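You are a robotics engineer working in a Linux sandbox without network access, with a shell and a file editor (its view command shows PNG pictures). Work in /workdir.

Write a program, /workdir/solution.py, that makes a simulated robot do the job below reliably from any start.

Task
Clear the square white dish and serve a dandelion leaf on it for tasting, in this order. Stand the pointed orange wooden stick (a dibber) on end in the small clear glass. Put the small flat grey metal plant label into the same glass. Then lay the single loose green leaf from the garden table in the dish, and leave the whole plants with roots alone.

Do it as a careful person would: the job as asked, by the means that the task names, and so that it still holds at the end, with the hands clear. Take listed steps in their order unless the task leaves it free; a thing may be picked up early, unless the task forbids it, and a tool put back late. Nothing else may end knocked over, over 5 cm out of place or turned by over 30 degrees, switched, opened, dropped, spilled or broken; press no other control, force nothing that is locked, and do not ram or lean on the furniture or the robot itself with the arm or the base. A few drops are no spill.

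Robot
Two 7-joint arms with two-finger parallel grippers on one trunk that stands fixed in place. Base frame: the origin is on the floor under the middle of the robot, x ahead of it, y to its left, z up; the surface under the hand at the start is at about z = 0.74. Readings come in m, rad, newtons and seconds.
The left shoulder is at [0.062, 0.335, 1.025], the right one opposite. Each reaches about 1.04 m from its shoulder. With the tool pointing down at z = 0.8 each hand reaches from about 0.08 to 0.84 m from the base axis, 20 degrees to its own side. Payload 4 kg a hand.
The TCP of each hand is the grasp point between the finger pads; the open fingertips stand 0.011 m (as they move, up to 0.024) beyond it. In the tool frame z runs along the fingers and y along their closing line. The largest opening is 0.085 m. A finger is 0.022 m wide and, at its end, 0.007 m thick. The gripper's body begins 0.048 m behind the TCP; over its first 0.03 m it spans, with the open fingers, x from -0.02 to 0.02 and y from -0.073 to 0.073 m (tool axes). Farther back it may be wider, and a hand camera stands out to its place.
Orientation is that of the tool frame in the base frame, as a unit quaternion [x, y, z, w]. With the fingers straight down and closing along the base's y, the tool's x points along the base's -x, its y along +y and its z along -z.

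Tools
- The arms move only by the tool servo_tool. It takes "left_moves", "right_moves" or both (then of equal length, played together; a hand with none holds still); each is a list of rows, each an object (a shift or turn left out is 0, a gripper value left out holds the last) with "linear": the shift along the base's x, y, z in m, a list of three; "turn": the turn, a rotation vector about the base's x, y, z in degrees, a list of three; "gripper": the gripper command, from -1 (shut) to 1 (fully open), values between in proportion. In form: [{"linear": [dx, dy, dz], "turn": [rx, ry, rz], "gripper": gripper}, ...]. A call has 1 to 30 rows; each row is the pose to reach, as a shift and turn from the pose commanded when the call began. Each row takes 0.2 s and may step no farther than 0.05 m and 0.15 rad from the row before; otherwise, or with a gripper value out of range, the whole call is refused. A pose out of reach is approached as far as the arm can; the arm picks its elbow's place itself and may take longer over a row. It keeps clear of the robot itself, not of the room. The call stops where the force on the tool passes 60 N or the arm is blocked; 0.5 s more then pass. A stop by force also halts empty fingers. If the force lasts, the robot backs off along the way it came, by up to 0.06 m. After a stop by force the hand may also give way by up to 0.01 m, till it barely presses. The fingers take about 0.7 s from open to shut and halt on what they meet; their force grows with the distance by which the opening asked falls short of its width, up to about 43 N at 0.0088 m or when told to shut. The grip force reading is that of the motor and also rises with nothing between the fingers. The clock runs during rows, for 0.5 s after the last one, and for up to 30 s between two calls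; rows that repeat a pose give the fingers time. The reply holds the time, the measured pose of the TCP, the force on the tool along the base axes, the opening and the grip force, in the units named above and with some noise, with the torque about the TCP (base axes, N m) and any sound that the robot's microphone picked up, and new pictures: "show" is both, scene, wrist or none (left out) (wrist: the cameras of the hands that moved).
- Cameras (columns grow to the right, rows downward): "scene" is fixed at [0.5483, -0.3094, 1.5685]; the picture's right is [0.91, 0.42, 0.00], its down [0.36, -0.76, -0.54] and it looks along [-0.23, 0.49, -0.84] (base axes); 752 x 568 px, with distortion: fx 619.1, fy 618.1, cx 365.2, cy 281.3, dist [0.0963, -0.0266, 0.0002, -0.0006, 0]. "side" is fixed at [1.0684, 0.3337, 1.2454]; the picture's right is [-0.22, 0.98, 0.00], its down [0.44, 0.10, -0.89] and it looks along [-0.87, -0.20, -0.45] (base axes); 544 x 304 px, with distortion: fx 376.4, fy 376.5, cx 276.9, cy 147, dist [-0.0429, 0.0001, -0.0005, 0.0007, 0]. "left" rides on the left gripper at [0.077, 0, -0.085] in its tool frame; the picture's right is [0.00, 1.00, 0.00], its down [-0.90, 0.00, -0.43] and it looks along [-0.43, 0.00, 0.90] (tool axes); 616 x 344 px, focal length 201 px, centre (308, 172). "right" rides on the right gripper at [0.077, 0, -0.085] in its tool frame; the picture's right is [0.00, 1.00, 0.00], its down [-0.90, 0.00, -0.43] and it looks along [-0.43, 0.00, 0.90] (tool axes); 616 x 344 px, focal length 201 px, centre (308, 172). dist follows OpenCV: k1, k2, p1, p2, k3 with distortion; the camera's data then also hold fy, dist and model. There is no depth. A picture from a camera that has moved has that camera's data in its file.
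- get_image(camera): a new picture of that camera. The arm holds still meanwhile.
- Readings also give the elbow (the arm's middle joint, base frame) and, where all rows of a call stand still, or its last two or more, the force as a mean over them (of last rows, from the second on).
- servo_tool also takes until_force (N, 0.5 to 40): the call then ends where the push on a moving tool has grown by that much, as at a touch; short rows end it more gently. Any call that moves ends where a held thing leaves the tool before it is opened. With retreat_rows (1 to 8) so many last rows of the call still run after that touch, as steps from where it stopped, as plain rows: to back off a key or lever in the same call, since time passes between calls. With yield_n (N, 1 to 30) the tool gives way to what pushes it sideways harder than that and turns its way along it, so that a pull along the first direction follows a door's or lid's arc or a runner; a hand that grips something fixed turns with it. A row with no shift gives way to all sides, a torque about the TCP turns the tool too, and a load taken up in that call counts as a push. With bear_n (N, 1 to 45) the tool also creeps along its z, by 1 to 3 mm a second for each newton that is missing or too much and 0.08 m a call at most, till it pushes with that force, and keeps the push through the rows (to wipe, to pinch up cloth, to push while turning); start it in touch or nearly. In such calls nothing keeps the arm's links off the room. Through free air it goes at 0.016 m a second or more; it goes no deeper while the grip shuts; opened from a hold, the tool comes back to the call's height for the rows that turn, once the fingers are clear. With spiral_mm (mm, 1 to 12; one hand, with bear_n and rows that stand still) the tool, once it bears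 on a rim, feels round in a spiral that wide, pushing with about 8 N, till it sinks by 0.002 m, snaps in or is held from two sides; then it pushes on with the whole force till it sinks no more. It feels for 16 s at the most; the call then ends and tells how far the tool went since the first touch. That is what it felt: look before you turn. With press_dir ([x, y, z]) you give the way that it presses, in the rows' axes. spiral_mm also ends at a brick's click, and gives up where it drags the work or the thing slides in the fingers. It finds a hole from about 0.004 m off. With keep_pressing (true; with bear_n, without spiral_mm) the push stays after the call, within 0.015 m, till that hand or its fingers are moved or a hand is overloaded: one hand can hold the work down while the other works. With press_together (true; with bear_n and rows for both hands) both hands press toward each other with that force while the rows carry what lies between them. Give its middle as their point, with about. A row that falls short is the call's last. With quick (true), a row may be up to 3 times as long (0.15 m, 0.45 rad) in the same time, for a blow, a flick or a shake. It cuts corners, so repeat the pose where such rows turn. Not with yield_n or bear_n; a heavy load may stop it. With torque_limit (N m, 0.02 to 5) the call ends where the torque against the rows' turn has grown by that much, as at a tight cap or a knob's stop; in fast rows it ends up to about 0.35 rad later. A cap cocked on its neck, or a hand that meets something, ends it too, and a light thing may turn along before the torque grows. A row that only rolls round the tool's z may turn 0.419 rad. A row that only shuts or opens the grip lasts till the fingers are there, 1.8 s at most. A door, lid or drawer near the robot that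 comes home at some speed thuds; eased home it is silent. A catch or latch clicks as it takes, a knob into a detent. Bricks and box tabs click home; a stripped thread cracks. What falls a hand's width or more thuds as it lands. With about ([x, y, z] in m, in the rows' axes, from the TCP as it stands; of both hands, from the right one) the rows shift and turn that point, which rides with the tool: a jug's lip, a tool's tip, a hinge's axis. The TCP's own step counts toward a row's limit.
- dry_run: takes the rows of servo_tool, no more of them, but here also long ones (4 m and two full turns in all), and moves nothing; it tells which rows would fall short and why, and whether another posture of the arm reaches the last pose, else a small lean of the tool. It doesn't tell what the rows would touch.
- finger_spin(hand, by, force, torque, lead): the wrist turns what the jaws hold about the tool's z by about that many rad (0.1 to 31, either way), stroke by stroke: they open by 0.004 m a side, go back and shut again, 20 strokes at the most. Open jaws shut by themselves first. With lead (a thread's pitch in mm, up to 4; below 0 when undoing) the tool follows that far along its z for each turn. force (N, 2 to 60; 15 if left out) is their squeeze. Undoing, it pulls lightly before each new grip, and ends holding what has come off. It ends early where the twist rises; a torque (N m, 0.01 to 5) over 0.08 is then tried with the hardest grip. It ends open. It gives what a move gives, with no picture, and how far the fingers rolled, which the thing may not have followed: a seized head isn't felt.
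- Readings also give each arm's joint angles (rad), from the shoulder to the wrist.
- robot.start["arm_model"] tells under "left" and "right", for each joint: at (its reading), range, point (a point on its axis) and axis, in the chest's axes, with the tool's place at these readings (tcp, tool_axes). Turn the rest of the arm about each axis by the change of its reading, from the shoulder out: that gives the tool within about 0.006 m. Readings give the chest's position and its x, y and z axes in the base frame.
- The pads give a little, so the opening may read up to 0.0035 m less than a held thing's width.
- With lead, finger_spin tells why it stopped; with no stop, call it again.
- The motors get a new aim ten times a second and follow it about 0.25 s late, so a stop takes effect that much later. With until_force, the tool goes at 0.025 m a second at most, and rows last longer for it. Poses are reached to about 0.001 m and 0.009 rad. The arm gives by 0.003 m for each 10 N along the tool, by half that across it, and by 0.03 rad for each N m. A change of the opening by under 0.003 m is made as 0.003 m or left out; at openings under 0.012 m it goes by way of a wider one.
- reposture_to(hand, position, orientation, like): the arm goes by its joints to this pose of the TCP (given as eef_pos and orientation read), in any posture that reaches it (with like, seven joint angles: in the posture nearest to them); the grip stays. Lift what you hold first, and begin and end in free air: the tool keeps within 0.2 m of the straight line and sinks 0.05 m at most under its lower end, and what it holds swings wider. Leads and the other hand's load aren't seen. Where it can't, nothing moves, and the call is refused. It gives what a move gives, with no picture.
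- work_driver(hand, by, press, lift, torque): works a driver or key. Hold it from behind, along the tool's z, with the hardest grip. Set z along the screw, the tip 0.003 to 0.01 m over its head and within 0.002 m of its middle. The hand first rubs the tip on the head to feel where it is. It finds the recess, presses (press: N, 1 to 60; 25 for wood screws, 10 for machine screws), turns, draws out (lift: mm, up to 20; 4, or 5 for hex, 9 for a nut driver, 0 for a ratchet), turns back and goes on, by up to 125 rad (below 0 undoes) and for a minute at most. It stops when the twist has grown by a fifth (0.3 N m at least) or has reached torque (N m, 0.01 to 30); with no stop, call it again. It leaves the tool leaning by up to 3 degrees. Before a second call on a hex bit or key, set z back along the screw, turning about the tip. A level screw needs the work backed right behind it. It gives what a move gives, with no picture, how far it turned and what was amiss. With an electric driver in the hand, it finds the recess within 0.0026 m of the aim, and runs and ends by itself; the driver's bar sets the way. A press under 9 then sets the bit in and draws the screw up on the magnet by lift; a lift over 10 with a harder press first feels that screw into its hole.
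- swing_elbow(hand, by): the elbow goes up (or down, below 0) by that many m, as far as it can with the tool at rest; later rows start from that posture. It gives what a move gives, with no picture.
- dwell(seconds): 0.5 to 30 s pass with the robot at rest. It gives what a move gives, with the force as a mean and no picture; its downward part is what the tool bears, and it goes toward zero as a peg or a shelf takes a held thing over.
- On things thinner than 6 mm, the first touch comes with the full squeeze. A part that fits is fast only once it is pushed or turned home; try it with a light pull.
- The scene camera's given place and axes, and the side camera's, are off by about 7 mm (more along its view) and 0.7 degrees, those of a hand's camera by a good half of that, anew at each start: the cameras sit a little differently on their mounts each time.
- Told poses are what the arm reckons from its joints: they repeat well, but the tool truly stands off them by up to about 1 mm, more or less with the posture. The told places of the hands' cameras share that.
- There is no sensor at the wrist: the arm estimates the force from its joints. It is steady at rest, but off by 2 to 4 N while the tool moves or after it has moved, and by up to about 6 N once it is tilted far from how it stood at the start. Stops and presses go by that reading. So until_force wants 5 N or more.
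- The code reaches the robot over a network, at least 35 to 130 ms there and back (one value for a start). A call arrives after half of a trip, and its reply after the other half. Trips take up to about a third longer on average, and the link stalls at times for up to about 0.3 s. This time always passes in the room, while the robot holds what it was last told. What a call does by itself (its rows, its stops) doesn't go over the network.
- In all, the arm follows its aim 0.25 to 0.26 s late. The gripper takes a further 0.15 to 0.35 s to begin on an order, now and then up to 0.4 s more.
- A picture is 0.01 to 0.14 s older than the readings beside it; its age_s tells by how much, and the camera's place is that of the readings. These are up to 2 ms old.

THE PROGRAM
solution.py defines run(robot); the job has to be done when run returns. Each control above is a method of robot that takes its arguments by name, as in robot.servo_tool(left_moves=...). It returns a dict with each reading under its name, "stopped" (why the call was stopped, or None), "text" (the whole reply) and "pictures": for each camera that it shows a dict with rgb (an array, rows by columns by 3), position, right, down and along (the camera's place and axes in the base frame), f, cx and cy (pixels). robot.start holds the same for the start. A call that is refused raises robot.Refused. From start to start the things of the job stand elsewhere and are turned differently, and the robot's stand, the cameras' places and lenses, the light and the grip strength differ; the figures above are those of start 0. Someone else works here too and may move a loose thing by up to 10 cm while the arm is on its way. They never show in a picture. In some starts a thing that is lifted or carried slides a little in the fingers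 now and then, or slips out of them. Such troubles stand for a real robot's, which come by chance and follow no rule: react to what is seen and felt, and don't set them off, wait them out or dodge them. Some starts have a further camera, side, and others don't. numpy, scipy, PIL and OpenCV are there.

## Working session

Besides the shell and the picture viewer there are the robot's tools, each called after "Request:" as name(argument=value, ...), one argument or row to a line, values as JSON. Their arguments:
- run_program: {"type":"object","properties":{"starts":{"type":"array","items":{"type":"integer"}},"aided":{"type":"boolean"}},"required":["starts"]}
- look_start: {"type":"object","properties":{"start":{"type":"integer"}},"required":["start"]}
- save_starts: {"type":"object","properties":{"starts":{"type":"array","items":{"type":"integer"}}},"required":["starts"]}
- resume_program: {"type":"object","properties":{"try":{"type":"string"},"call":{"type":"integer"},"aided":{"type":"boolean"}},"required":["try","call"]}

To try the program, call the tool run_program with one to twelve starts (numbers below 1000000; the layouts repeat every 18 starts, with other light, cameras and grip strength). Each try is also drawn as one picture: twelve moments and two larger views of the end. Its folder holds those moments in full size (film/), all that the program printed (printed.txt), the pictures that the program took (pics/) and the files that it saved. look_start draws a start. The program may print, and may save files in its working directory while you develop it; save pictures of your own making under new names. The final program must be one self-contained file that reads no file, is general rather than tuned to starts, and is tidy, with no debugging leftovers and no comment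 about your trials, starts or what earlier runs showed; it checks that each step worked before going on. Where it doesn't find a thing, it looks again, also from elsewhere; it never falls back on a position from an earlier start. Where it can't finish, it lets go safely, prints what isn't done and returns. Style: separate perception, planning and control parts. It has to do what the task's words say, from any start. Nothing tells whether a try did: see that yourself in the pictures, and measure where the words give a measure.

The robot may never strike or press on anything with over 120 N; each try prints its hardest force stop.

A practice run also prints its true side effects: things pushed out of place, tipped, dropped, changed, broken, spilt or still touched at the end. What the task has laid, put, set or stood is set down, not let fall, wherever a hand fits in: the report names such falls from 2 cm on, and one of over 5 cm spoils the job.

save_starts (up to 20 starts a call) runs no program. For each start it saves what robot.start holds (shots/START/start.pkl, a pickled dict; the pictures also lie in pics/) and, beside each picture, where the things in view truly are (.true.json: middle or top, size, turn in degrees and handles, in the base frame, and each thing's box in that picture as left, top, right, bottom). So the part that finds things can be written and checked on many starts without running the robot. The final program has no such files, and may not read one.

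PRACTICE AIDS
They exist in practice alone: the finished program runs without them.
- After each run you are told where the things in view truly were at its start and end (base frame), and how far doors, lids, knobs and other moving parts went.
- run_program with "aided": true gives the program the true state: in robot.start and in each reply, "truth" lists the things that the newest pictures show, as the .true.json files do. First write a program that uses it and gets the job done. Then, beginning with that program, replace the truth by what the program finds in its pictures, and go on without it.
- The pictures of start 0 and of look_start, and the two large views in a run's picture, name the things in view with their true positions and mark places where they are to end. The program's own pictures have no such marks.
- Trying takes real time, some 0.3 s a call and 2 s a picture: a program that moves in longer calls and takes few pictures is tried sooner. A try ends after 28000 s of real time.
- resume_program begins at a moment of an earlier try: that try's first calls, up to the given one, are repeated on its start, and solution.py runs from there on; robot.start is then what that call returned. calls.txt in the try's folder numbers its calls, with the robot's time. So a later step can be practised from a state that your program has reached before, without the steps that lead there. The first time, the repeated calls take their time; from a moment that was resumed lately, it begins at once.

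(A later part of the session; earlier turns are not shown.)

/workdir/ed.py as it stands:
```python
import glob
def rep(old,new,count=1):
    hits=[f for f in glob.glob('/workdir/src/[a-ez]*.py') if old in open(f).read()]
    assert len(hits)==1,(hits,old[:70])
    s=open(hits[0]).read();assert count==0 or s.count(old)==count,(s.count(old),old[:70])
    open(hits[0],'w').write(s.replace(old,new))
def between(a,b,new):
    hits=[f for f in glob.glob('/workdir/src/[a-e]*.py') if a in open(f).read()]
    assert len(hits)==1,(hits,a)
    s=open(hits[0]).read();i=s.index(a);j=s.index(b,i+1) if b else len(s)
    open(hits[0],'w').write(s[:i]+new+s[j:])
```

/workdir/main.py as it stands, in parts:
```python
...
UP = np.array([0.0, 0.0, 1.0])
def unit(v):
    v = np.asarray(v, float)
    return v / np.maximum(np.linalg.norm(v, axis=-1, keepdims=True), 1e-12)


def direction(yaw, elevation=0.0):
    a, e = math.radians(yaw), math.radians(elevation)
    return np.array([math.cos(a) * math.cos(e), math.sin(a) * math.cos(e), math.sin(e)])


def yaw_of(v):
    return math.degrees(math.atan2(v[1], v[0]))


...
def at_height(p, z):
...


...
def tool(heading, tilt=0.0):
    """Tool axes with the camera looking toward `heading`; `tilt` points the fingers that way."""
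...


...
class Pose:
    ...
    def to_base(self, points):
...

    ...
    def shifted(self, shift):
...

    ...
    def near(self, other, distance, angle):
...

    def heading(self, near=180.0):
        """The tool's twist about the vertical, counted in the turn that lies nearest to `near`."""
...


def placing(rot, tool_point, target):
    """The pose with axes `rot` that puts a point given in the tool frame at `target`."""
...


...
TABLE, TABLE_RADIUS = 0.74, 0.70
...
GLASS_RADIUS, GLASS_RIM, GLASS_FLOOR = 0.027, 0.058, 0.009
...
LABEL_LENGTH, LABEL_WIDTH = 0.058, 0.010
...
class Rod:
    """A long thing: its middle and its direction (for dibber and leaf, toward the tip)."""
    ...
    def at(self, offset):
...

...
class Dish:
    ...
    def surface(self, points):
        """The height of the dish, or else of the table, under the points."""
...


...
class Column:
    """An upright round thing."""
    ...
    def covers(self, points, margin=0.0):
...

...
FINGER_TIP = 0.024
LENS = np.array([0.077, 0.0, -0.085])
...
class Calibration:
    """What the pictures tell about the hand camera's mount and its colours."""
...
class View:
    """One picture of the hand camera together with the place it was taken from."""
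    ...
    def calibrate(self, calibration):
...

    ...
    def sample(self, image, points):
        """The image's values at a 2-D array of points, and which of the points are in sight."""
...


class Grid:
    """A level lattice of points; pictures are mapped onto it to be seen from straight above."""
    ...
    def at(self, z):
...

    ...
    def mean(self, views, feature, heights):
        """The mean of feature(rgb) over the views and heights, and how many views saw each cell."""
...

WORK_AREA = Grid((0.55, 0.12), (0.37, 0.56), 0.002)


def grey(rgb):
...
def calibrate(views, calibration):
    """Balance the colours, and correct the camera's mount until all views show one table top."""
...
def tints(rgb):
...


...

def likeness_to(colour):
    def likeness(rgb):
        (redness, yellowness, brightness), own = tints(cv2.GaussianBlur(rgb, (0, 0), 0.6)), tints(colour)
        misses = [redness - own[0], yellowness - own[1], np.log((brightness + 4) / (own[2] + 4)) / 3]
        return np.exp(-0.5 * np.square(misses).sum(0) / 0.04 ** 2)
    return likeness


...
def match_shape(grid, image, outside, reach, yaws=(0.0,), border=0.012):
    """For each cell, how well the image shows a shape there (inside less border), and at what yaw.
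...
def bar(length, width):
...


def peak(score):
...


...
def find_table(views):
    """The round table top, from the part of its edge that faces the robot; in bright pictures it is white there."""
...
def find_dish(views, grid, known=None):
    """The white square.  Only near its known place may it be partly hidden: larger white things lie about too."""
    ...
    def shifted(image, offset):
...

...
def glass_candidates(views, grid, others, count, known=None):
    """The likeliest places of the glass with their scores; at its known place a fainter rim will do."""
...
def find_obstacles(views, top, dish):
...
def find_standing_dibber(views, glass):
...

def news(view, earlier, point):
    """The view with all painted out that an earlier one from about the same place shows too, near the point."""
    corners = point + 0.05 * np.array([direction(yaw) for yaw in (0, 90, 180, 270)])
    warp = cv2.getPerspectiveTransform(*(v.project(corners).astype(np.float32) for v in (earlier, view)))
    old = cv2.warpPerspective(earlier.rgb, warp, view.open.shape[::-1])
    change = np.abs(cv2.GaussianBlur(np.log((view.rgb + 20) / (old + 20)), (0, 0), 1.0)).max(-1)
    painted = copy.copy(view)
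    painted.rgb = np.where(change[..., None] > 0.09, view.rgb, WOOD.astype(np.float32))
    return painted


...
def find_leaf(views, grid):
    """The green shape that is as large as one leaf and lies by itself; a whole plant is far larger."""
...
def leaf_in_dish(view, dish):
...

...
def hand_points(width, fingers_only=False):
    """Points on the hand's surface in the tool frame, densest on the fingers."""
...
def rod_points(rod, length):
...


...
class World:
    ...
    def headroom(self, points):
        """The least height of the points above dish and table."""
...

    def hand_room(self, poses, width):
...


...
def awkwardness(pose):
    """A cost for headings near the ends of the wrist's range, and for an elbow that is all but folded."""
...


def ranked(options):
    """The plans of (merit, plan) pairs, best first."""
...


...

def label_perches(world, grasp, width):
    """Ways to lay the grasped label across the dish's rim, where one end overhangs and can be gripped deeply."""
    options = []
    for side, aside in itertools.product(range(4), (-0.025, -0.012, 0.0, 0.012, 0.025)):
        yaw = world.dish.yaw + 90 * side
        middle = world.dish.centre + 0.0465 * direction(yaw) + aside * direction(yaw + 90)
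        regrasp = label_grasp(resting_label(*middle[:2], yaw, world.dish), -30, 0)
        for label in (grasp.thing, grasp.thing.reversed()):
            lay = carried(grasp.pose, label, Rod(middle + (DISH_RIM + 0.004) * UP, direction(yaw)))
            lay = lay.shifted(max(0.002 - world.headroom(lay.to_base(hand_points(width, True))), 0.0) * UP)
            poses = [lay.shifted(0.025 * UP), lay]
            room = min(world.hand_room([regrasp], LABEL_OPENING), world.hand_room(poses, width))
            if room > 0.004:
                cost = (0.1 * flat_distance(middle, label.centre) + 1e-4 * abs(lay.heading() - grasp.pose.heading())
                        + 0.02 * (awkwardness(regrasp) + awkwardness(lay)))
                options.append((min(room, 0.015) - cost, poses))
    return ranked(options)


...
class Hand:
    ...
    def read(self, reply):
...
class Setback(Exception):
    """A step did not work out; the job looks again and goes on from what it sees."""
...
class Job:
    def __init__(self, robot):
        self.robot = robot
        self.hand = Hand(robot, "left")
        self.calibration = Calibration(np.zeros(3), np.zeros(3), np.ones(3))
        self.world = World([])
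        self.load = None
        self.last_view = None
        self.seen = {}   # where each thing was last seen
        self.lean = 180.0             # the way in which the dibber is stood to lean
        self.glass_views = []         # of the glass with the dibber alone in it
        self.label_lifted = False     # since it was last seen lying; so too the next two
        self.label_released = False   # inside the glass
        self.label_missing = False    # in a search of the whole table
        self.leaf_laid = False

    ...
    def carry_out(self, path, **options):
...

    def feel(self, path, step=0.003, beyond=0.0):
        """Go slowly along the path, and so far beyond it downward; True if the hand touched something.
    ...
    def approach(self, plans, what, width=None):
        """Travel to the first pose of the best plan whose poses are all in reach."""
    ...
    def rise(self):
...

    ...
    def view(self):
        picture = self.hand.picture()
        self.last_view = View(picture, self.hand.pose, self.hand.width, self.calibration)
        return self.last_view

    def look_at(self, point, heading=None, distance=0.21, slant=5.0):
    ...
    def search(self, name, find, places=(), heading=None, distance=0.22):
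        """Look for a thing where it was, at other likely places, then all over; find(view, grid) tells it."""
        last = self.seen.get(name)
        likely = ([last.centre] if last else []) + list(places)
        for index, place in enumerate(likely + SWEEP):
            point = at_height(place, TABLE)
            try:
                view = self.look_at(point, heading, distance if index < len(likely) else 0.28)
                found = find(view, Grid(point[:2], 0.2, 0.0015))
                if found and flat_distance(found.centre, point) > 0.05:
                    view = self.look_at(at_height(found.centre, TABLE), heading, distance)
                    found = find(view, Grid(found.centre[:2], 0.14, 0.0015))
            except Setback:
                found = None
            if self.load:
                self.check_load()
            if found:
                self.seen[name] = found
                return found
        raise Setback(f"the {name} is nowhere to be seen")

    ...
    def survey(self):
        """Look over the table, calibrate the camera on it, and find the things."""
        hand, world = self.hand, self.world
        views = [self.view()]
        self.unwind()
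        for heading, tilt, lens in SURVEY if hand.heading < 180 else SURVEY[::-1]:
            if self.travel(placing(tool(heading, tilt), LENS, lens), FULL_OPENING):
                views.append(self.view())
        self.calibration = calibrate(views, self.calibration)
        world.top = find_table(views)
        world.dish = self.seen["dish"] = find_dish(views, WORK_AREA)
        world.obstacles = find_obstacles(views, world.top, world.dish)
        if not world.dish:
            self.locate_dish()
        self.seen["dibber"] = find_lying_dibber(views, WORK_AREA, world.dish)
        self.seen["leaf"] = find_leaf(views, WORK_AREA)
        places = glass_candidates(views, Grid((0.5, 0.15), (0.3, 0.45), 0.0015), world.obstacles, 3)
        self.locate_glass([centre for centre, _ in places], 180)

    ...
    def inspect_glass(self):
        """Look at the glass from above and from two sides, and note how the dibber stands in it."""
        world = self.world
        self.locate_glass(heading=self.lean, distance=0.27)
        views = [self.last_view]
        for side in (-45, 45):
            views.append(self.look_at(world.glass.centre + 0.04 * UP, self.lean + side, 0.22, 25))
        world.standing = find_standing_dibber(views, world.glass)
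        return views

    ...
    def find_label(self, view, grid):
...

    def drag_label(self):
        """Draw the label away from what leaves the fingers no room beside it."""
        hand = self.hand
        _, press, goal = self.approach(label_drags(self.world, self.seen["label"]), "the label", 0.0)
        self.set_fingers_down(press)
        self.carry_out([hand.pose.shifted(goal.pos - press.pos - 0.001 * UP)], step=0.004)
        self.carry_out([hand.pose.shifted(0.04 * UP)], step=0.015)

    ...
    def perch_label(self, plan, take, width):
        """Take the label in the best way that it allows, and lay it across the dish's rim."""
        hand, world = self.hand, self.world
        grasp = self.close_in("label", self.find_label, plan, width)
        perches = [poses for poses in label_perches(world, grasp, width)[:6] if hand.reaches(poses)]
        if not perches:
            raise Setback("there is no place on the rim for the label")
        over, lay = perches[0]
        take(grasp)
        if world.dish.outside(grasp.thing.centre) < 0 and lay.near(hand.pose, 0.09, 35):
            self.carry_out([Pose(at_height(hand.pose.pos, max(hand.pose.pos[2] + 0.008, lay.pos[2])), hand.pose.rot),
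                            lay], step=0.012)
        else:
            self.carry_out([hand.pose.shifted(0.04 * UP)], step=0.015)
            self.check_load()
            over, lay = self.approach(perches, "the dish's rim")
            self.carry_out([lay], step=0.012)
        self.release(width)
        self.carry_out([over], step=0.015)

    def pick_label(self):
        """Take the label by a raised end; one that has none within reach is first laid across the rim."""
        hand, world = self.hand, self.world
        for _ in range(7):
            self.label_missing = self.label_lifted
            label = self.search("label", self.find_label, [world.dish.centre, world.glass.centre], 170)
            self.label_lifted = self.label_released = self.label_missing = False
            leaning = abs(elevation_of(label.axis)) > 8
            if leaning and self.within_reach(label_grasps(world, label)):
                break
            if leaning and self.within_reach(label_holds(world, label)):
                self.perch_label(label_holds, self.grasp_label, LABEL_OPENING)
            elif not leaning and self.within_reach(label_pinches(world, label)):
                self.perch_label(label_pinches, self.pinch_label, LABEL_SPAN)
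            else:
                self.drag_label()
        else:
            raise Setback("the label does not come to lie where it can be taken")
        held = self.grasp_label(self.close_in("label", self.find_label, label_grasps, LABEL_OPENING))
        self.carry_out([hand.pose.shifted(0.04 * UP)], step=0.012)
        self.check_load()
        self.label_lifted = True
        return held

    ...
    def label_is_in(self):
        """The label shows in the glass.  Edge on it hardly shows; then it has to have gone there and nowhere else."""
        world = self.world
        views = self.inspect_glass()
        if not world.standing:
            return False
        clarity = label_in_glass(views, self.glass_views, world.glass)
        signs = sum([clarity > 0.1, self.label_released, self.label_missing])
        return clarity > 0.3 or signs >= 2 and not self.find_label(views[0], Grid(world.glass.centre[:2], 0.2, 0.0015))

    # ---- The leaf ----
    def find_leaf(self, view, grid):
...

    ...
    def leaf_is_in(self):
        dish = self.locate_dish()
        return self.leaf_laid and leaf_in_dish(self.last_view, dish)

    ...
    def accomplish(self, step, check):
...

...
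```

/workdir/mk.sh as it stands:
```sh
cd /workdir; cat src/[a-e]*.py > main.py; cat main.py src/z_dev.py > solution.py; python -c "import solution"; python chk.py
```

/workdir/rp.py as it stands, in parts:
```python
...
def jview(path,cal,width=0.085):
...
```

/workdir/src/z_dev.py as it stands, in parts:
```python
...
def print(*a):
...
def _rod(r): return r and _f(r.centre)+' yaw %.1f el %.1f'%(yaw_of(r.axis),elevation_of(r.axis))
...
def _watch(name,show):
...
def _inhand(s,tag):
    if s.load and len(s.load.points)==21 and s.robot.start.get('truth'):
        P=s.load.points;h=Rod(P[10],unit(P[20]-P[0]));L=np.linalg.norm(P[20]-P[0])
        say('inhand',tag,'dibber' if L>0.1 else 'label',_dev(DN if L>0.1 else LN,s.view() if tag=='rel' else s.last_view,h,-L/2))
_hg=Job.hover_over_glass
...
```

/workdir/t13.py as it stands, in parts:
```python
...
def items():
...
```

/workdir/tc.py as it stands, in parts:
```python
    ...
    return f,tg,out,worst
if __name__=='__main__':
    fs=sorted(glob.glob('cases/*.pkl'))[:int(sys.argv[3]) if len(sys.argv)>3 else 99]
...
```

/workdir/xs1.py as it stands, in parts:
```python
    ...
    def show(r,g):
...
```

Request:
run_program(
  starts=[262,258],
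)

```text
start 262: the program ran to its end; ended at 207 s after 126 calls; force stops 0; side effects: none; picture: runs/071_start262/film.png
truly, at the start (base frame, m): wooden dibber middle [0.48, 0.112, 0.76], turned 161.0 degrees; small glass top [0.507, 0.319, 0.749], turned 28.0 degrees; zinc plant label middle [0.515, 0.121, 0.747], turned -22.0 degrees; dandelion leaf middle [0.47, -0.171, 0.741], its own corners [[0.418, -0.118, 0.741], [0.481, -0.215, 0.743], [0.514, -0.204, 0.743], [0.423, -0.114, 0.741]], 100% lying open; dish top [0.528, 0.141, 0.746], turned 71.0 degrees; twine spool middle [0.506, 0.036, 0.778], turned 90.0 degrees; small glass middle [0.507, 0.319, 0.769], turned 28.0 degrees; twine end middle [0.552, 0.032, 0.752]; short twine middle [0.591, -0.023, 0.741]; wooden salad bowl middle [0.715, 0.46, 0.795], turned 90.0 degrees; twine coil middle [0.592, 0.064, 0.742]; cigarette stub middle [0.661, 0.046, 0.76], turned 98.0 degrees; square dish middle [0.527, 0.141, 0.749], turned 71.0 degrees; cigarette stub middle [0.668, 0.036, 0.753], turned 170.0 degrees; cigarette stub middle [0.675, 0.048, 0.76], turned 78.0 degrees; cigarette stub middle [0.667, 0.058, 0.753], turned 174.0 degrees
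truly, at the end (base frame, m): wooden dibber middle [0.494, 0.333, 0.812], turned 135.0 degrees; small glass top [0.507, 0.319, 0.749], turned 28.0 degrees; zinc plant label middle [0.505, 0.312, 0.77], turned -12.0 degrees; dandelion leaf middle [0.521, 0.14, 0.749], its own corners [[0.486, 0.202, 0.755], [0.519, 0.096, 0.747], [0.554, 0.096, 0.751], [0.483, 0.198, 0.76]], 100% lying open; dish top [0.527, 0.141, 0.746], turned 71.0 degrees; square dish middle [0.527, 0.142, 0.749], turned 71.0 degrees; twine spool middle [0.506, 0.036, 0.778], turned 90.0 degrees; small glass middle [0.507, 0.319, 0.769], turned 28.0 degrees; twine end middle [0.552, 0.032, 0.752]; twine coil middle [0.592, 0.064, 0.742]; cigarette stub middle [0.661, 0.046, 0.76], turned 98.0 degrees; cigarette stub middle [0.672, 0.069, 0.753], turned -178.0 degrees; cigarette stub middle [0.667, 0.058, 0.753], turned 174.0 degrees; cigarette stub middle [0.675, 0.048, 0.76], turned 78.0 degrees; ashtray middle [0.67, 0.052, 0.753], turned 90.0 degrees; cigarette stub middle [0.674, 0.047, 0.753], turned -174.0 degrees
[206] The job is done.

start 258: the program ran to its end; ended at 282 s after 172 calls; force stops 0; side effects: none; picture: runs/071_start258/film.png
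truly, at the start (base frame, m): wooden dibber middle [0.48, 0.163, 0.76], turned 161.0 degrees; small glass top [0.46, 0.468, 0.749], turned 87.0 degrees; zinc plant label middle [0.514, 0.171, 0.747], turned -22.0 degrees; dandelion leaf middle [0.47, -0.121, 0.741], its own corners [[0.418, -0.068, 0.741], [0.481, -0.165, 0.743], [0.514, -0.154, 0.743], [0.423, -0.064, 0.741]], 100% lying open; dish top [0.527, 0.191, 0.746], turned 71.0 degrees; twine spool middle [0.506, 0.086, 0.778], turned 90.0 degrees; small glass middle [0.46, 0.468, 0.769], turned 87.0 degrees; twine end middle [0.552, 0.082, 0.752]; short twine middle [0.591, 0.027, 0.741]; square dish middle [0.527, 0.191, 0.749], turned 71.0 degrees; twine coil middle [0.592, 0.114, 0.742]; wooden salad bowl middle [0.715, 0.51, 0.795], turned 90.0 degrees; cigarette stub middle [0.661, 0.096, 0.76], turned 98.0 degrees; cigarette stub middle [0.668, 0.086, 0.753], turned 170.0 degrees; cigarette stub middle [0.675, 0.098, 0.76], turned 78.0 degrees; cigarette stub middle [0.667, 0.108, 0.753], turned 174.0 degrees
truly, at the end (base frame, m): wooden dibber middle [0.446, 0.482, 0.812], turned 138.0 degrees; small glass top [0.46, 0.468, 0.749], turned 87.0 degrees; zinc plant label middle [0.458, 0.461, 0.771], turned -16.0 degrees; dandelion leaf middle [0.522, 0.192, 0.749], its own corners [[0.485, 0.252, 0.755], [0.521, 0.148, 0.748], [0.556, 0.149, 0.751], [0.483, 0.248, 0.76]], 100% lying open; dish top [0.527, 0.191, 0.746], turned 71.0 degrees; square dish middle [0.527, 0.191, 0.749], turned 71.0 degrees; twine spool middle [0.506, 0.086, 0.778], turned 90.0 degrees; twine end middle [0.552, 0.082, 0.752]; twine coil middle [0.592, 0.114, 0.742]; cigarette stub middle [0.661, 0.096, 0.76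], turned 98.0 degrees; cigarette stub middle [0.672, 0.119, 0.753], turned -178.0 degrees; cigarette stub middle [0.667, 0.108, 0.753], turned 174.0 degrees; cigarette stub middle [0.675, 0.098, 0.76], turned 78.0 degrees; ashtray middle [0.67, 0.102, 0.753], turned 90.0 degrees; cigarette stub middle [0.674, 0.097, 0.753], turned -174.0 degrees; cigarette stub middle [0.668, 0.086, 0.753], turned 170.0 degrees
[68] a move was cut short: stopped in row 4 (left hand): the held thing left the tool; the comm
[104] a move was cut short: stopped in row 5 (left hand): the held thing left the tool; the comm
[282] The job is done.
```

```bash
cd /workdir; d=$(ls -d runs/*_start262 | tail -1); echo $d; awk '/find_lying_label/{n++} n>=2 && n<=3' $d/out.txt | cut -c1-135 | head -24; d=$(ls -d runs/*_start258 | tail -1); grep "label_in_glass\|!!" $d/out.txt | cut -c1-100
```

```text
runs/071_start262
[108.7 c59] find_lying_label 0.8s (515.4,120.5,746.7) yaw 157.4 el 0.0 c0.9 
[108.7 c59] label_pinches 0.0s 6
[108.7 c60] label_perches 0.1s 24
[112.0 c67]    moved (515.3,121.1,784.0) w 0.0651 gf 0.1 F [0.0, 1.7, -0.3]
[113.8 c68]    servo (515.7,119.6,770.0) w 0.0651 gf 0.1 F [-1.0, 1.6, 0.3] 
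[116.2 c69]    servo (515.8,120.7,764.0) w 0.0651 gf 0.4 F [-1.8, 0.8, 2.2] stopped in row 9 (left hand): the force on the tool changed
[119.1 c71]    servo (517.5,119.3,765.5) w 0.0577 gf 19.8 F [-1.8, 0.2, 11.9] 
[121.9 c73]    moved (476.6,133.5,777.0) w 0.0577 gf 19.3 F [-0.4, 0.2, -1.3]
[123.7 c74]    servo (475.8,133.2,777.0) w 0.0651 gf 0.0 F [-0.1, 1.9, -1.5] 
[129.0 c77] chose a viewpoint (474.2,127.8,862.1) h170 z(0.17,-0.03,-0.98) room 36.7
[129.8 c78] find_dish 0.3s (528.0,141.6,740.0) 70.6 c0.84 
[129.8 c78] find_lying_label 0.8s (476.0,134.1,753.9) yaw 162.1 el 14.3 c0.69 
[129.8 c78] label_grasps 0.1s 24
[129.8 c79] label_grasps 0.0s 24
[134.2 c81] chose the label (452.5,141.7,778.9) h162 z(0.48,-0.15,-0.87) room 52.6
[135.0 c82] find_dish 0.3s (528.4,142.0,740.0) 70.7 c0.84 
[ 67.6 c35] !! a move was cut short: stopped in row 4 (left hand): the held thing left the tool; the
[104.3 c58] !! a move was cut short: stopped in row 5 (left hand): the held thing left the tool; the
[243.4 c148] label_in_glass 0.3s 0.69 
[282.2 c172] !! The job is done.
```

```bash
cd /workdir; sed -n 58,79p runs/070_start262/calls.txt | tr '\n' ';'; cat > solution.py <<'E'
def run(robot):
    s=robot.start
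    print([s[k] for k in ('time','left_eef_pos','left_width','left_grip_force','left_contact_force','stopped')])
    robot.servo_tool(left_moves=[{}],show='wrist')
E
```

```text
58 108.0 s servo_tool;59 108.8 s servo_tool;60 109.8 s dry_run;61 110.0 s dry_run;62 110.1 s dry_run;63 110.3 s dry_run;64 110.4 s dry_run;65 110.5 s dry_run;66 110.6 s dry_run;67 111.8 s servo_tool;68 113.8 s servo_tool;69 116.6 s servo_tool;70 118.2 s servo_tool;71 119.6 s servo_tool;72 121.0 s servo_tool;73 123.0 s servo_tool;74 124.6 s servo_tool;75 125.8 s servo_tool;76 126.0 s dry_run;77 129.9 s servo_tool;78 130.7 s servo_tool;79 132.1 s dry_run;
```

Request:
resume_program(
  try="070_start262",
  call=72,
)

```text
start 262: the program ran to its end; ended at 122 s after 1 calls; force stops 0; side effects: dish is still touched; plant label is still touched; picture: runs/072_start262/film.png
truly, at the start (base frame, m): wooden dibber middle [0.48, 0.112, 0.76], turned 161.0 degrees; small glass top [0.507, 0.319, 0.749], turned 28.0 degrees; zinc plant label middle [0.515, 0.121, 0.747], turned -22.0 degrees; dandelion leaf middle [0.47, -0.171, 0.741], its own corners [[0.418, -0.118, 0.741], [0.481, -0.215, 0.743], [0.514, -0.204, 0.743], [0.423, -0.114, 0.741]], 100% lying open; dish top [0.528, 0.141, 0.746], turned 71.0 degrees; twine spool middle [0.506, 0.036, 0.778], turned 90.0 degrees; small glass middle [0.507, 0.319, 0.769], turned 28.0 degrees; twine end middle [0.552, 0.032, 0.752]; short twine middle [0.591, -0.023, 0.741]; wooden salad bowl middle [0.715, 0.46, 0.795], turned 90.0 degrees; twine coil middle [0.592, 0.064, 0.742]; cigarette stub middle [0.661, 0.046, 0.76], turned 98.0 degrees; square dish middle [0.527, 0.141, 0.749], turned 71.0 degrees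; cigarette stub middle [0.668, 0.036, 0.753], turned 170.0 degrees; cigarette stub middle [0.675, 0.048, 0.76], turned 78.0 degrees; cigarette stub middle [0.667, 0.058, 0.753], turned 174.0 degrees
truly, at the end (base frame, m): wooden dibber middle [0.495, 0.334, 0.812], turned 136.0 degrees; small glass top [0.507, 0.319, 0.749], turned 28.0 degrees; zinc plant label middle [0.517, 0.119, 0.746], turned -22.0 degrees; dandelion leaf middle [0.47, -0.171, 0.741], its own corners [[0.418, -0.118, 0.741], [0.481, -0.215, 0.743], [0.514, -0.204, 0.743], [0.423, -0.114, 0.741]], 100% lying open; dish top [0.527, 0.141, 0.746], turned 71.0 degrees; square dish middle [0.527, 0.141, 0.748], turned 71.0 degrees; twine spool middle [0.506, 0.036, 0.778], turned 90.0 degrees; twine end middle [0.552, 0.032, 0.752]; twine coil middle [0.592, 0.064, 0.742]; cigarette stub middle [0.661, 0.046, 0.76], turned 98.0 degrees; cigarette stub middle [0.667, 0.058, 0.753], turned 174.0 degrees; short twine middle [0.591, -0.023, 0.741]; cigarette stub middle [0.672, 0.069, 0.753], turned -178.0 degrees; ashtray middle [0.67, 0.052, 0.753], turned 90.0 degrees; cigarette stub middle [0.668, 0.036, 0.753], turned 170.0 degrees; cigarette stub middle [0.674, 0.047, 0.753], turned -174.0 degrees
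[121.0, [0.5171, 0.1197, 0.7655], 0.0573, 19.1, [-1.4, 2.2, 6.5], None]
```

Request:
resume_program(
  try="070_start262",
  call=73,
)

```text
start 262: the program ran to its end; ended at 124 s after 1 calls; force stops 0; side effects: dish is still touched; plant label is still touched; picture: runs/073_start262/film.png
truly, at the start (base frame, m): wooden dibber middle [0.48, 0.112, 0.76], turned 161.0 degrees; small glass top [0.507, 0.319, 0.749], turned 28.0 degrees; zinc plant label middle [0.515, 0.121, 0.747], turned -22.0 degrees; dandelion leaf middle [0.47, -0.171, 0.741], its own corners [[0.418, -0.118, 0.741], [0.481, -0.215, 0.743], [0.514, -0.204, 0.743], [0.423, -0.114, 0.741]], 100% lying open; dish top [0.528, 0.141, 0.746], turned 71.0 degrees; twine spool middle [0.506, 0.036, 0.778], turned 90.0 degrees; small glass middle [0.507, 0.319, 0.769], turned 28.0 degrees; twine end middle [0.552, 0.032, 0.752]; short twine middle [0.591, -0.023, 0.741]; wooden salad bowl middle [0.715, 0.46, 0.795], turned 90.0 degrees; twine coil middle [0.592, 0.064, 0.742]; cigarette stub middle [0.661, 0.046, 0.76], turned 98.0 degrees; square dish middle [0.527, 0.141, 0.749], turned 71.0 degrees; cigarette stub middle [0.668, 0.036, 0.753], turned 170.0 degrees; cigarette stub middle [0.675, 0.048, 0.76], turned 78.0 degrees; cigarette stub middle [0.667, 0.058, 0.753], turned 174.0 degrees
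truly, at the end (base frame, m): wooden dibber middle [0.495, 0.334, 0.812], turned 136.0 degrees; small glass top [0.507, 0.319, 0.749], turned 28.0 degrees; zinc plant label middle [0.476, 0.134, 0.755], turned -19.0 degrees; dandelion leaf middle [0.47, -0.171, 0.741], its own corners [[0.418, -0.118, 0.741], [0.481, -0.215, 0.743], [0.514, -0.204, 0.743], [0.423, -0.114, 0.741]], 100% lying open; dish top [0.508, 0.145, 0.745], turned 67.0 degrees; square dish middle [0.508, 0.145, 0.747], turned 67.0 degrees; twine spool middle [0.506, 0.036, 0.778], turned 90.0 degrees; twine end middle [0.552, 0.032, 0.752]; twine coil middle [0.592, 0.064, 0.742]; small glass middle [0.507, 0.319, 0.769], turned 28.0 degrees; short twine middle [0.591, -0.023, 0.741]; cigarette stub middle [0.661, 0.046, 0.76], turned 98.0 degrees; cigarette stub middle [0.667, 0.058, 0.753], turned 174.0 degrees; cigarette stub middle [0.672, 0.069, 0.753], turned -178.0 degrees; ashtray middle [0.67, 0.052, 0.753], turned 90.0 degrees; cigarette stub middle [0.668, 0.036, 0.753], turned 170.0 degrees
[123.0, [0.4757, 0.1341, 0.7743], 0.0573, 19.1, [-1.5, 1.2, -0.3], None]
```

```bash
cd /workdir; cat > e1.py <<'E'
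from ed import *
rep('''            self.carry_out([Pose(at_height(hand.pose.pos, max(hand.pose.pos[2] + 0.008, lay.pos[2])), hand.pose.rot),
                            lay], step=0.012)
''','''            raised = Pose(at_height(hand.pose.pos, max(hand.pose.pos[2] + 0.008, lay.pos[2])), hand.pose.rot)
            self.carry_out([raised], step=0.012)   # a move that begins in a press ends a little low
            self.carry_out([raised, lay], step=0.012)
''')
E
python e1.py; sh mk.sh; cp main.py solution.py; cat > t36.py <<'E'
from rp import *
def load(d):
    fs=sorted(glob.glob('runs/%s/pics/*_left.png'%d))[1:]
    cal=Calibration(np.zeros(3),np.zeros(3),np.ones(3))
    S=[jview(f[:-4],cal) for f in fs[:7]];cal=calibrate(S,cal)
    return S,{int(f[-12:-9]):jview(f[:-4],cal) for f in fs[7:]}
if __name__=='__main__':
    S,V=load('070_start258');rod=Rod(np.array([0.447,0.430,0.745]),direction(-62))
    T=[];g=Grid((0.45,0.43),0.06,0.0006).at(0.745)
    for k,v in V.items():
        val,seen=v.sample(v.rgb,rod.at(np.linspace(-0.005,0.025,11))[None])
        if k>110 and k<173 and seen.all():
            ray=unit(v.position-rod.centre);m=np.median(val[0],0)
            print(k,'dist %.2f across %.0f'%(np.linalg.norm(v.position-rod.centre),np.degrees(np.arctan2(ray@direction(28),ray[2]))),m.round(),np.round(tints(m),2))
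            a=v.sample(v.rgb,g)[0].clip(0,255).astype(np.uint8).copy();cv2.putText(a,str(k),(4,18),0,0.6,(255,255,0),2);T.append(a)
    T=T[:12];T+=[0*T[0]]*(-len(T)%6)
    Image.fromarray(np.vstack([np.hstack(T[i:i+6]) for i in range(0,len(T),6)])).save('v.png')
E
python t36.py
```

```text
unused: [] []
long: []
115 dist 0.27 across 8 [116. 109. 107.] [6.000e-02 1.000e-02 1.106e+02]
119 dist 0.24 across -4 [96. 88. 86.] [8.00e-02 2.00e-02 8.99e+01]
122 dist 0.26 across 25 [59. 56. 55.] [5.000e-02 3.000e-02 5.679e+01]
126 dist 0.33 across -20 [86. 81. 80.] [5.000e-02 1.000e-02 8.227e+01]
129 dist 0.34 across -7 [117. 110. 108.] [6.0000e-02 2.0000e-02 1.1139e+02]
132 dist 0.22 across 11 [94. 89. 90.] [ 5.000e-02 -1.000e-02  9.072e+01]
143 dist 0.40 across -32 [64. 60. 60.] [6.000e-02 0.000e+00 6.129e+01]
146 dist 0.29 across -16 [83. 78. 79.] [ 5.00e-02 -1.00e-02  8.02e+01]
150 dist 0.31 across 21 [63. 58. 57.] [8.000e-02 1.000e-02 5.969e+01]
153 dist 0.39 across 2 [121. 110. 107.] [9.0000e-02 2.0000e-02 1.1295e+02]
157 dist 0.53 across -17 [98. 91. 88.] [7.000e-02 2.000e-02 9.231e+01]
166 dist 0.27 across 8 [97. 90. 88.] [8.000e-02 2.000e-02 9.149e+01]
169 dist 0.24 across -3 [114. 106. 105.] [7.0000e-02 1.0000e-02 1.0815e+02]
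172 dist 0.26 across 25 [53. 49. 48.] [8.000e-02 3.000e-02 4.998e+01]
```

View /workdir/v.png

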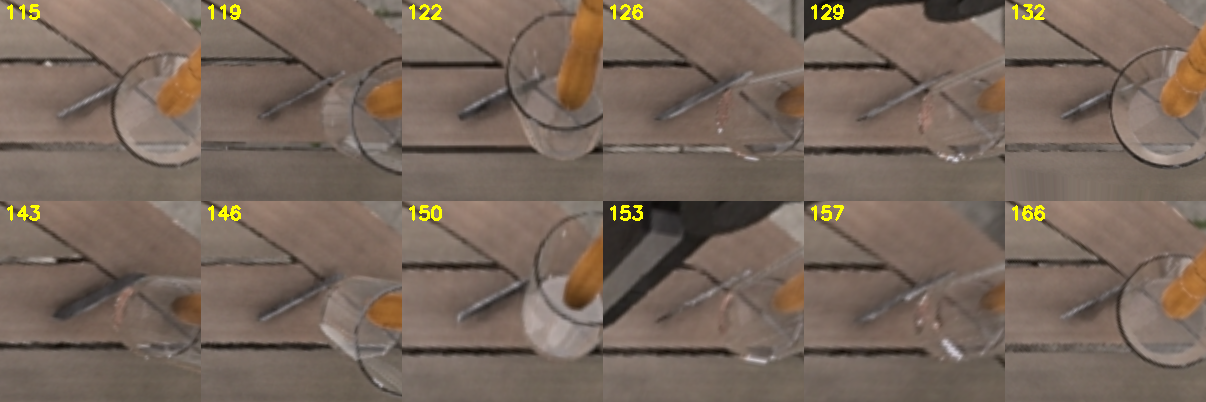

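```bash
cd /workdir; cat > t37.py <<'E'
from t36 import *
import time
def greyness(rgb):
    redness, yellowness, brightness = tints(cv2.GaussianBlur(rgb, (0, 0), 0.6))
    return np.clip((0.13 - np.abs(redness)) / 0.06, 0, 1) * np.clip((0.09 - yellowness) / 0.06, 0, 1) * (brightness < 150)
def test(d,lo,hi,glass,truth=None):
    S,V=load(d);top=find_table(S);dish=find_dish(S,WORK_AREA);ob=find_obstacles(S,top,dish)+[Column(at_height(glass,TABLE),0.027,0.058)]
    N=[v for k,v in V.items() if lo<=k<=hi];t=time.time()
    grid=Grid((0.5,0.15),(0.3,0.45),0.0015)
    now=grid.mean(N,greyness,[TABLE+0.005])[0];before,cnt=grid.mean(S,greyness,[TABLE+0.005])
    free=top.covers(grid.xy,-0.012)&~np.any([c.covers(grid.xy,0.003) for c in ob],0)&(cnt>0.5)
    img=np.maximum(now-ndimage.maximum_filter(before,3),0)*free
    sc,yw=match_shape(grid,img,bar(0.054,0.005),0.03,np.arange(0,180,7.5),border=0.007);out=[]
    for _ in range(3):
        c=peak(sc);out.append((grid.xy[c].round(3).tolist(),float(yw[c]),round(float(sc[c]),2)));sc[np.linalg.norm(grid.xy-grid.xy[c],axis=-1)<0.04]=0
    print(d,len(N),out,'%.1fs'%(time.time()-t));return img
a=test('070_start258',126,160,(0.46,0.468))
print(sorted(load('070_start263')[1]))
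b=test('070_start263',125,165,(0.34,0.04))
c=test('068_start241',185,260,(0.3,0.101))
Image.fromarray((np.vstack([a,b])[:, :]*400).clip(0,255).astype(np.uint8)).save('v.png')
E
python t37.py
```

```text
070_start258 11 [([0.449, 0.426], 120.0, 0.55), ([0.425, 0.177], 90.0, 0.12), ([0.534, -0.197], 90.0, 0.11)] 0.7s
[28, 32, 37, 48, 58, 62, 65, 69, 74, 96, 101, 111, 118, 121, 125, 128, 132, 135, 138, 142, 145, 149, 152, 155, 159, 162, 168, 171, 174, 178, 181, 192, 200]
070_start263 12 [([0.643, -0.277], 90.0, 0.1), ([0.383, 0.19], 90.0, 0.09), ([0.641, -0.072], 90.0, 0.06)] 0.7s
068_start241 21 [([0.476, 0.226], 82.5, 0.33), ([0.668, 0.072], 60.0, 0.24), ([0.491, 0.264], 60.0, 0.19)] 1.0s
```

View /workdir/v.png

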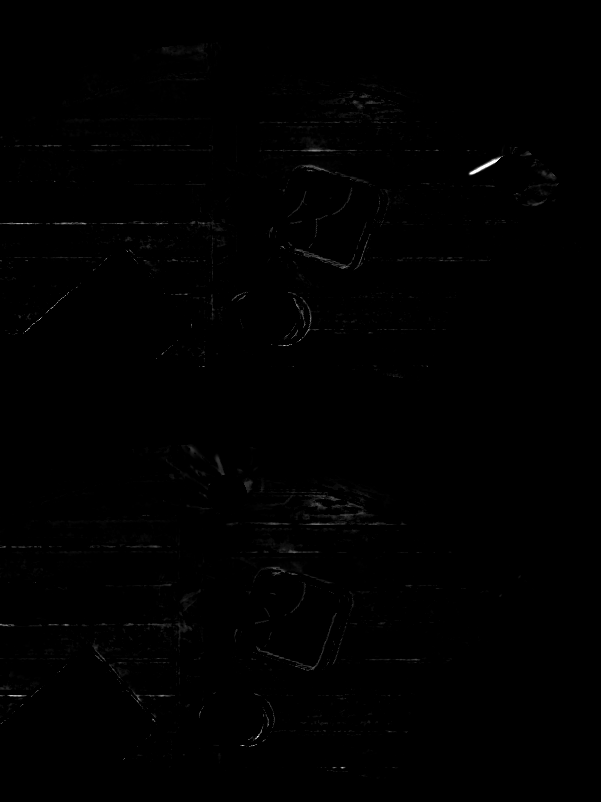

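```bash
cd /workdir; cat > e1.py <<'E'
from ed import *
rep('''def likeness_to(colour):''','''def greyness(rgb):
    redness, yellowness, brightness = tints(cv2.GaussianBlur(rgb, (0, 0), 0.6))
    return np.clip((0.13 - np.abs(redness)) / 0.06, 0, 1) * np.clip((0.09 - yellowness) / 0.06, 0, 1) * (brightness < 150)


def likeness_to(colour):'''.replace("    return np.clip((0.13 - np.abs(redness)) / 0.06, 0, 1) * np.clip((0.09 - yellowness) / 0.06, 0, 1) * (brightness < 150)","    return np.clip([(0.13 - np.abs(redness)) / 0.06, (0.09 - yellowness) / 0.06], 0, 1).prod(0) * (brightness < 150)"))
rep('''def news(view, earlier, point):''','''def find_upright_label(views, earlier, top, dish, others):
    """On its long edge the label looks like a gap between planks, but one that the earlier views do not show."""
    points = NEAR_AREA.at(0.0)
    heights = dish.surface(points) + LABEL_WIDTH / 2
    (now, _), (before, seen) = (NEAR_AREA.mean(some, greyness, [heights]) for some in (views, earlier))
    free = top.covers(points, -0.012) & (seen > 0.5) & ~np.any([column.covers(points, 0.003) for column in others], 0)
    image = np.maximum(now - ndimage.maximum_filter(before, 3), 0) * free
    score, yaws = match_shape(NEAR_AREA, image, bar(LABEL_LENGTH - 0.004, 0.005), 0.03, np.arange(0, 180, 7.5),
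                              border=0.007)
    cell = peak(score)
    return Rod(at_height(points[cell], heights[cell]), direction(yaws[cell])) if score[cell] > 0.35 else None


def news(view, earlier, point):''')
rep('''WORK_AREA = Grid((0.55, 0.12), (0.37, 0.56), 0.002)
''','''WORK_AREA = Grid((0.55, 0.12), (0.37, 0.56), 0.002)
NEAR_AREA = Grid((0.50, 0.15), (0.30, 0.45), 0.0015)
''')
rep("glass_candidates(views, Grid((0.5, 0.15), (0.3, 0.45), 0.0015), world.obstacles, 3)","glass_candidates(views, NEAR_AREA, world.obstacles, 3)")
rep('''def label_perches(world, grasp, width):''','''def label_nudges(world, label):
    """Strokes of the shut fingers across a label that stands on its long edge."""
    options = []
    for offset, side, swing in itertools.product((0.0, -0.012, 0.012, -0.024, 0.024), (-90, 90), range(0, 360, 90)):
        across = direction(yaw_of(label.axis) + side)
        touch = placing(tool(yaw_of(label.axis) + swing), [0, 0, FINGER_TIP], label.at(offset) + 0.0015 * UP)
        start, end = touch.shifted(-0.018 * across), touch.shifted(0.002 * across)
        poses = [start.shifted(0.04 * UP), start, end]
        room = world.hand_room(poses, 0.0)
        if room > 0.003 and min(world.headroom(pose.to_base(hand_points(0.0, True))) for pose in poses) > 0.002:
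            landing = world.room(rod_points(label, LABEL_LENGTH) + 0.01 * across)
            options.append((min(room, 0.012) + min(landing, 0.01) - 0.2 * abs(offset) - 0.01 * awkwardness(touch),
                            poses))
    return ranked(options)


def label_perches(world, grasp, width):''')
rep('''        self.last_view = None
''','''        self.survey_views = []
        self.views = []   # since the latest search began
''')
rep('''        self.last_view = View(picture, self.hand.pose, self.hand.width, self.calibration)
        return self.last_view
''','''        self.views.append(View(picture, self.hand.pose, self.hand.width, self.calibration))
        return self.views[-1]
''')
rep('''        last = self.seen.get(name)
        likely''','''        last, self.views = self.seen.get(name), []
        likely''')
rep("views = [self.last_view]","views = self.views[-1:]")
rep("leaf_in_dish(self.last_view, dish)","leaf_in_dish(self.views[-1], dish)")
rep("else s.last_view","else s.views[-1]")
rep('''        self.calibration = calibrate(views, self.calibration)
''','''        self.calibration, self.survey_views = calibrate(views, self.calibration), views
''')
rep('''    def drag_label(self):''','''    def topple_label(self, label):
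        _, start, end = self.approach(label_nudges(self.world, label), "the label", 0.0)
        if self.feel([start]) and not self.hand.pose.near(start, 0.003, 3):
            raise Setback("the fingers meet something beside the label")
        self.carry_out([end], step=0.004)
        self.carry_out([end.shifted(0.04 * UP)], step=0.015)

    def locate_label(self):
        """Find the label where it lies; one that stands on its long edge is first nudged over."""
        world = self.world
        search = functools.partial(self.search, "label", self.find_label, [world.dish.centre, world.glass.centre], 170)
        try:
            lying, upright = search(), None
        except Setback:
            lying, upright = None, find_upright_label(self.views, self.survey_views, world.top, world.dish,
                                                      world.obstacles + [world.glass])
            if not upright:
                self.label_missing = self.label_lifted
                raise
        self.label_lifted = self.label_released = self.label_missing = False
        if upright:
            self.seen["label"] = upright
            self.topple_label(upright)
        return lying or search()

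    def drag_label(self):''')
rep('''            self.label_missing = self.label_lifted
            label = self.search("label", self.find_label, [world.dish.centre, world.glass.centre], 170)
            self.label_lifted = self.label_released = self.label_missing = False
''','''            label = self.locate_label()
''')
rep('''        signs = sum([clarity > 0.1, self.label_released, self.label_missing])
        return clarity > 0.3 or signs >= 2 and not self.find_label(views[0], Grid(world.glass.centre[:2], 0.2, 0.0015))
''','''        if clarity > 0.3:
            return True
        if sum([clarity > 0.1, self.label_released, self.label_missing]) < 2:
            return False
        if self.label_missing:
            print("the label does not show clearly in the glass; it is taken to be there, as it is nowhere else")
        return self.label_missing or not self.find_label(views[0], Grid(world.glass.centre[:2], 0.2, 0.0015))
''')
E
python e1.py; sh mk.sh; grep -n "last_view" main.py; python - <<'E'
import base64,glob,json,pickle,zlib
fs=sorted(glob.glob('/workdir/runs/070_start258/pics/*_left.png'))[1:]
keep=fs[:7]+[f for f in fs if f[-12:-9] in('058','062','065')]
blob=[(json.load(open(f[:-4]+'.json')),base64.b64encode(open(f,'rb').read()).decode()) for f in keep]
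open('/workdir/xu0.py','w').write('\n_BLOB='+repr(blob)+'\n')
E
cat > xu1.py <<'E'

import base64
def _jv(p,png,cal):
    p=dict(p);p['rgb']=cv2.imdecode(np.frombuffer(base64.b64decode(png),np.uint8),1)[...,::-1]
    C=np.array([[0,1,0],[-0.9026,0,-0.4305],[-0.4305,0,0.9026]]);A=np.array([p['right'],p['down'],p['along']])
    rot=Rotation.from_matrix(A.T@C).as_matrix()
    return View(p,Pose(np.array(p['position'])-rot@LENS,rot),0.085,cal)
def _jr(s):
    w=s.world;S=s.survey_views=[_jv(*b,s.calibration) for b in _BLOB[:7]];s.calibration=calibrate(S,s.calibration)
    w.top=find_table(S);w.dish=s.seen['dish']=find_dish(S,WORK_AREA);w.obstacles=find_obstacles(S,w.top,w.dish)
    s.seen['leaf']=find_leaf(S,WORK_AREA);w.glass=s.seen['glass']=Column(np.array([0.46,0.468,TABLE]),GLASS_RADIUS,GLASS_RIM)
    s.glass_views=[_jv(*b,s.calibration) for b in _BLOB[7:]];w.standing=find_standing_dibber(s.glass_views,w.glass)
    s.lean=s.glass_views[0].pose.heading();s.label_lifted=True
    print(s.accomplish(s.put_label,s.label_is_in));s.rise()
Job.run=_jr
_watch('find_upright_label',lambda r,*a:f'{_rod(r)}');_watch('label_nudges',lambda r,*a:len(r))
E
cat main.py src/z_dev.py xu0.py xu1.py > solution.py; ls -la solution.py
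```

```text
unused: [] []
long: []
-rw-r--r-- 1 agent agent 4591819 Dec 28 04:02 solution.py
```

Request:
resume_program(
  try="070_start258",
  call=100,
)

```text
start 258: the program ran to its end; ended at 410 s after 159 calls; force stops 0; side effects: none; picture: runs/074_start258/film.png
truly, at the start (base frame, m): wooden dibber middle [0.48, 0.163, 0.76], turned 161.0 degrees; small glass top [0.46, 0.468, 0.749], turned 87.0 degrees; zinc plant label middle [0.514, 0.171, 0.747], turned -22.0 degrees; dandelion leaf middle [0.47, -0.121, 0.741], its own corners [[0.418, -0.068, 0.741], [0.481, -0.165, 0.743], [0.514, -0.154, 0.743], [0.423, -0.064, 0.741]], 100% lying open; dish top [0.527, 0.191, 0.746], turned 71.0 degrees; twine spool middle [0.506, 0.086, 0.778], turned 90.0 degrees; small glass middle [0.46, 0.468, 0.769], turned 87.0 degrees; twine end middle [0.552, 0.082, 0.752]; short twine middle [0.591, 0.027, 0.741]; square dish middle [0.527, 0.191, 0.749], turned 71.0 degrees; twine coil middle [0.592, 0.114, 0.742]; wooden salad bowl middle [0.715, 0.51, 0.795], turned 90.0 degrees; cigarette stub middle [0.661, 0.096, 0.76], turned 98.0 degrees; cigarette stub middle [0.668, 0.086, 0.753], turned 170.0 degrees; cigarette stub middle [0.675, 0.098, 0.76], turned 78.0 degrees; cigarette stub middle [0.667, 0.108, 0.753], turned 174.0 degrees
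truly, at the end (base frame, m): wooden dibber middle [0.444, 0.48, 0.812], turned 137.0 degrees; small glass top [0.46, 0.468, 0.749], turned 87.0 degrees; zinc plant label middle [0.463, 0.47, 0.771], turned -66.0 degrees; dandelion leaf middle [0.47, -0.121, 0.741], its own corners [[0.418, -0.068, 0.741], [0.481, -0.165, 0.743], [0.514, -0.154, 0.743], [0.423, -0.064, 0.741]], 100% lying open; dish top [0.527, 0.192, 0.746], turned 71.0 degrees; small glass middle [0.46, 0.468, 0.769], turned 87.0 degrees; wooden salad bowl middle [0.715, 0.51, 0.795], turned 90.0 degrees; square dish middle [0.527, 0.192, 0.749], turned 71.0 degrees; twine spool middle [0.506, 0.086, 0.778], turned 90.0 degrees; dandelion flower middle [0.788, 0.298, 0.748], turned 124.0 degrees; dandelion flower middle [0.816, 0.338, 0.748], turned 113.0 degrees
[302] there is no clear way to the label
[407] True
```

```bash
cd /workdir; d=$(ls -d runs/*_start258 | tail -1); grep "label\|!!" $d/out.txt | grep -v "None c" | cut -c1-120 | head -40
```

```text
[218.1 c30] find_upright_label 0.8s (447.5,429.0,745.0) yaw 120.0 el 0.0
[218.1 c30] label_nudges 0.0s 2
[225.6 c32] chose the label (475.1,417.2,770.5) h120 z(-0.00,0.00,-1.00) room 3.5
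[236.6 c38] find_lying_label 0.6s (442.1,426.3,741.0) yaw 117.6 el 0.0 c0.87 
[236.6 c38] label_pinches 0.0s 0
[236.6 c38] label_drags 1.1s 81
[243.0 c40] chose the label (449.0,419.9,767.0) h73 z(0.08,0.25,-0.97) room 4.4
[258.9 c49] find_lying_label 0.5s (418.2,412.3,741.0) yaw 117.1 el 0.0 c0.88 
[258.9 c49] label_pinches 0.0s 6
[258.9 c50] label_pinches 0.0s 6
[263.0 c52] chose the label (418.2,412.3,758.7) h207 z(-0.00,-0.00,-1.00) room 10.8
[263.8 c53] find_lying_label 0.5s (418.2,412.5,741.0) yaw 117.0 el 0.0 c0.87 
[263.8 c53] label_pinches 0.0s 6
[263.8 c54] label_perches 0.1s 24
[291.3 c78] find_lying_label 0.7s (518.8,240.0,753.5) yaw 72.7 el 13.5 c0.72 
[294.7 c81] find_lying_label 0.4s (518.7,240.2,753.5) yaw 72.5 el 13.5 c0.73 
[294.7 c81] label_grasps 0.0s 16
[294.7 c82] label_grasps 0.0s 16
[301.1 c84] chose the label (526.2,263.9,778.1) h73 z(-0.15,-0.48,-0.87) room 59.6
[301.9 c85] find_lying_label 0.7s (517.3,210.2,746.7) yaw 73.8 el 0.0 c0.94 
[301.9 c85] label_grasps 0.0s 0
[301.9 c85] !! there is no clear way to the label
[319.8 c96] label_in_glass 0.2s 0.07 
[324.5 c99] find_lying_label 0.5s (517.9,210.4,746.7) yaw 73.0 el 0.0 c0.91 
[324.5 c99] label_pinches 0.0s 0
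[324.5 c99] label_drags 0.7s 440
[329.1 c101] chose the label (522.2,209.1,772.7) h163 z(0.25,-0.08,-0.97) room 30.4
[341.6 c110] find_lying_label 0.5s (510.2,197.2,746.7) yaw 72.6 el 0.0 c0.91 
[341.6 c110] label_pinches 0.0s 6
[341.6 c111] label_pinches 0.0s 6
[344.9 c113] chose the label (510.2,197.2,764.4) h163 z(-0.00,0.00,-1.00) room 6.5
[345.7 c114] find_lying_label 0.5s (510.3,197.0,746.7) yaw 72.5 el 0.0 c0.96 
[345.7 c114] label_pinches 0.0s 6
[345.7 c115] label_perches 0.1s 24
[365.9 c134] find_lying_label 0.9s (530.1,238.6,753.9) yaw 70.9 el 14.3 c0.74 
[365.9 c134] label_grasps 0.0s 25
[365.9 c135] label_grasps 0.0s 25
[372.8 c137] chose the label (538.2,262.0,778.8) h71 z(-0.16,-0.47,-0.87) room 52.6
[373.6 c138] find_lying_label 0.5s (529.8,239.1,753.8) yaw 71.2 el 14.3 c0.74 
[373.6 c138] label_grasps 0.0s 25
```

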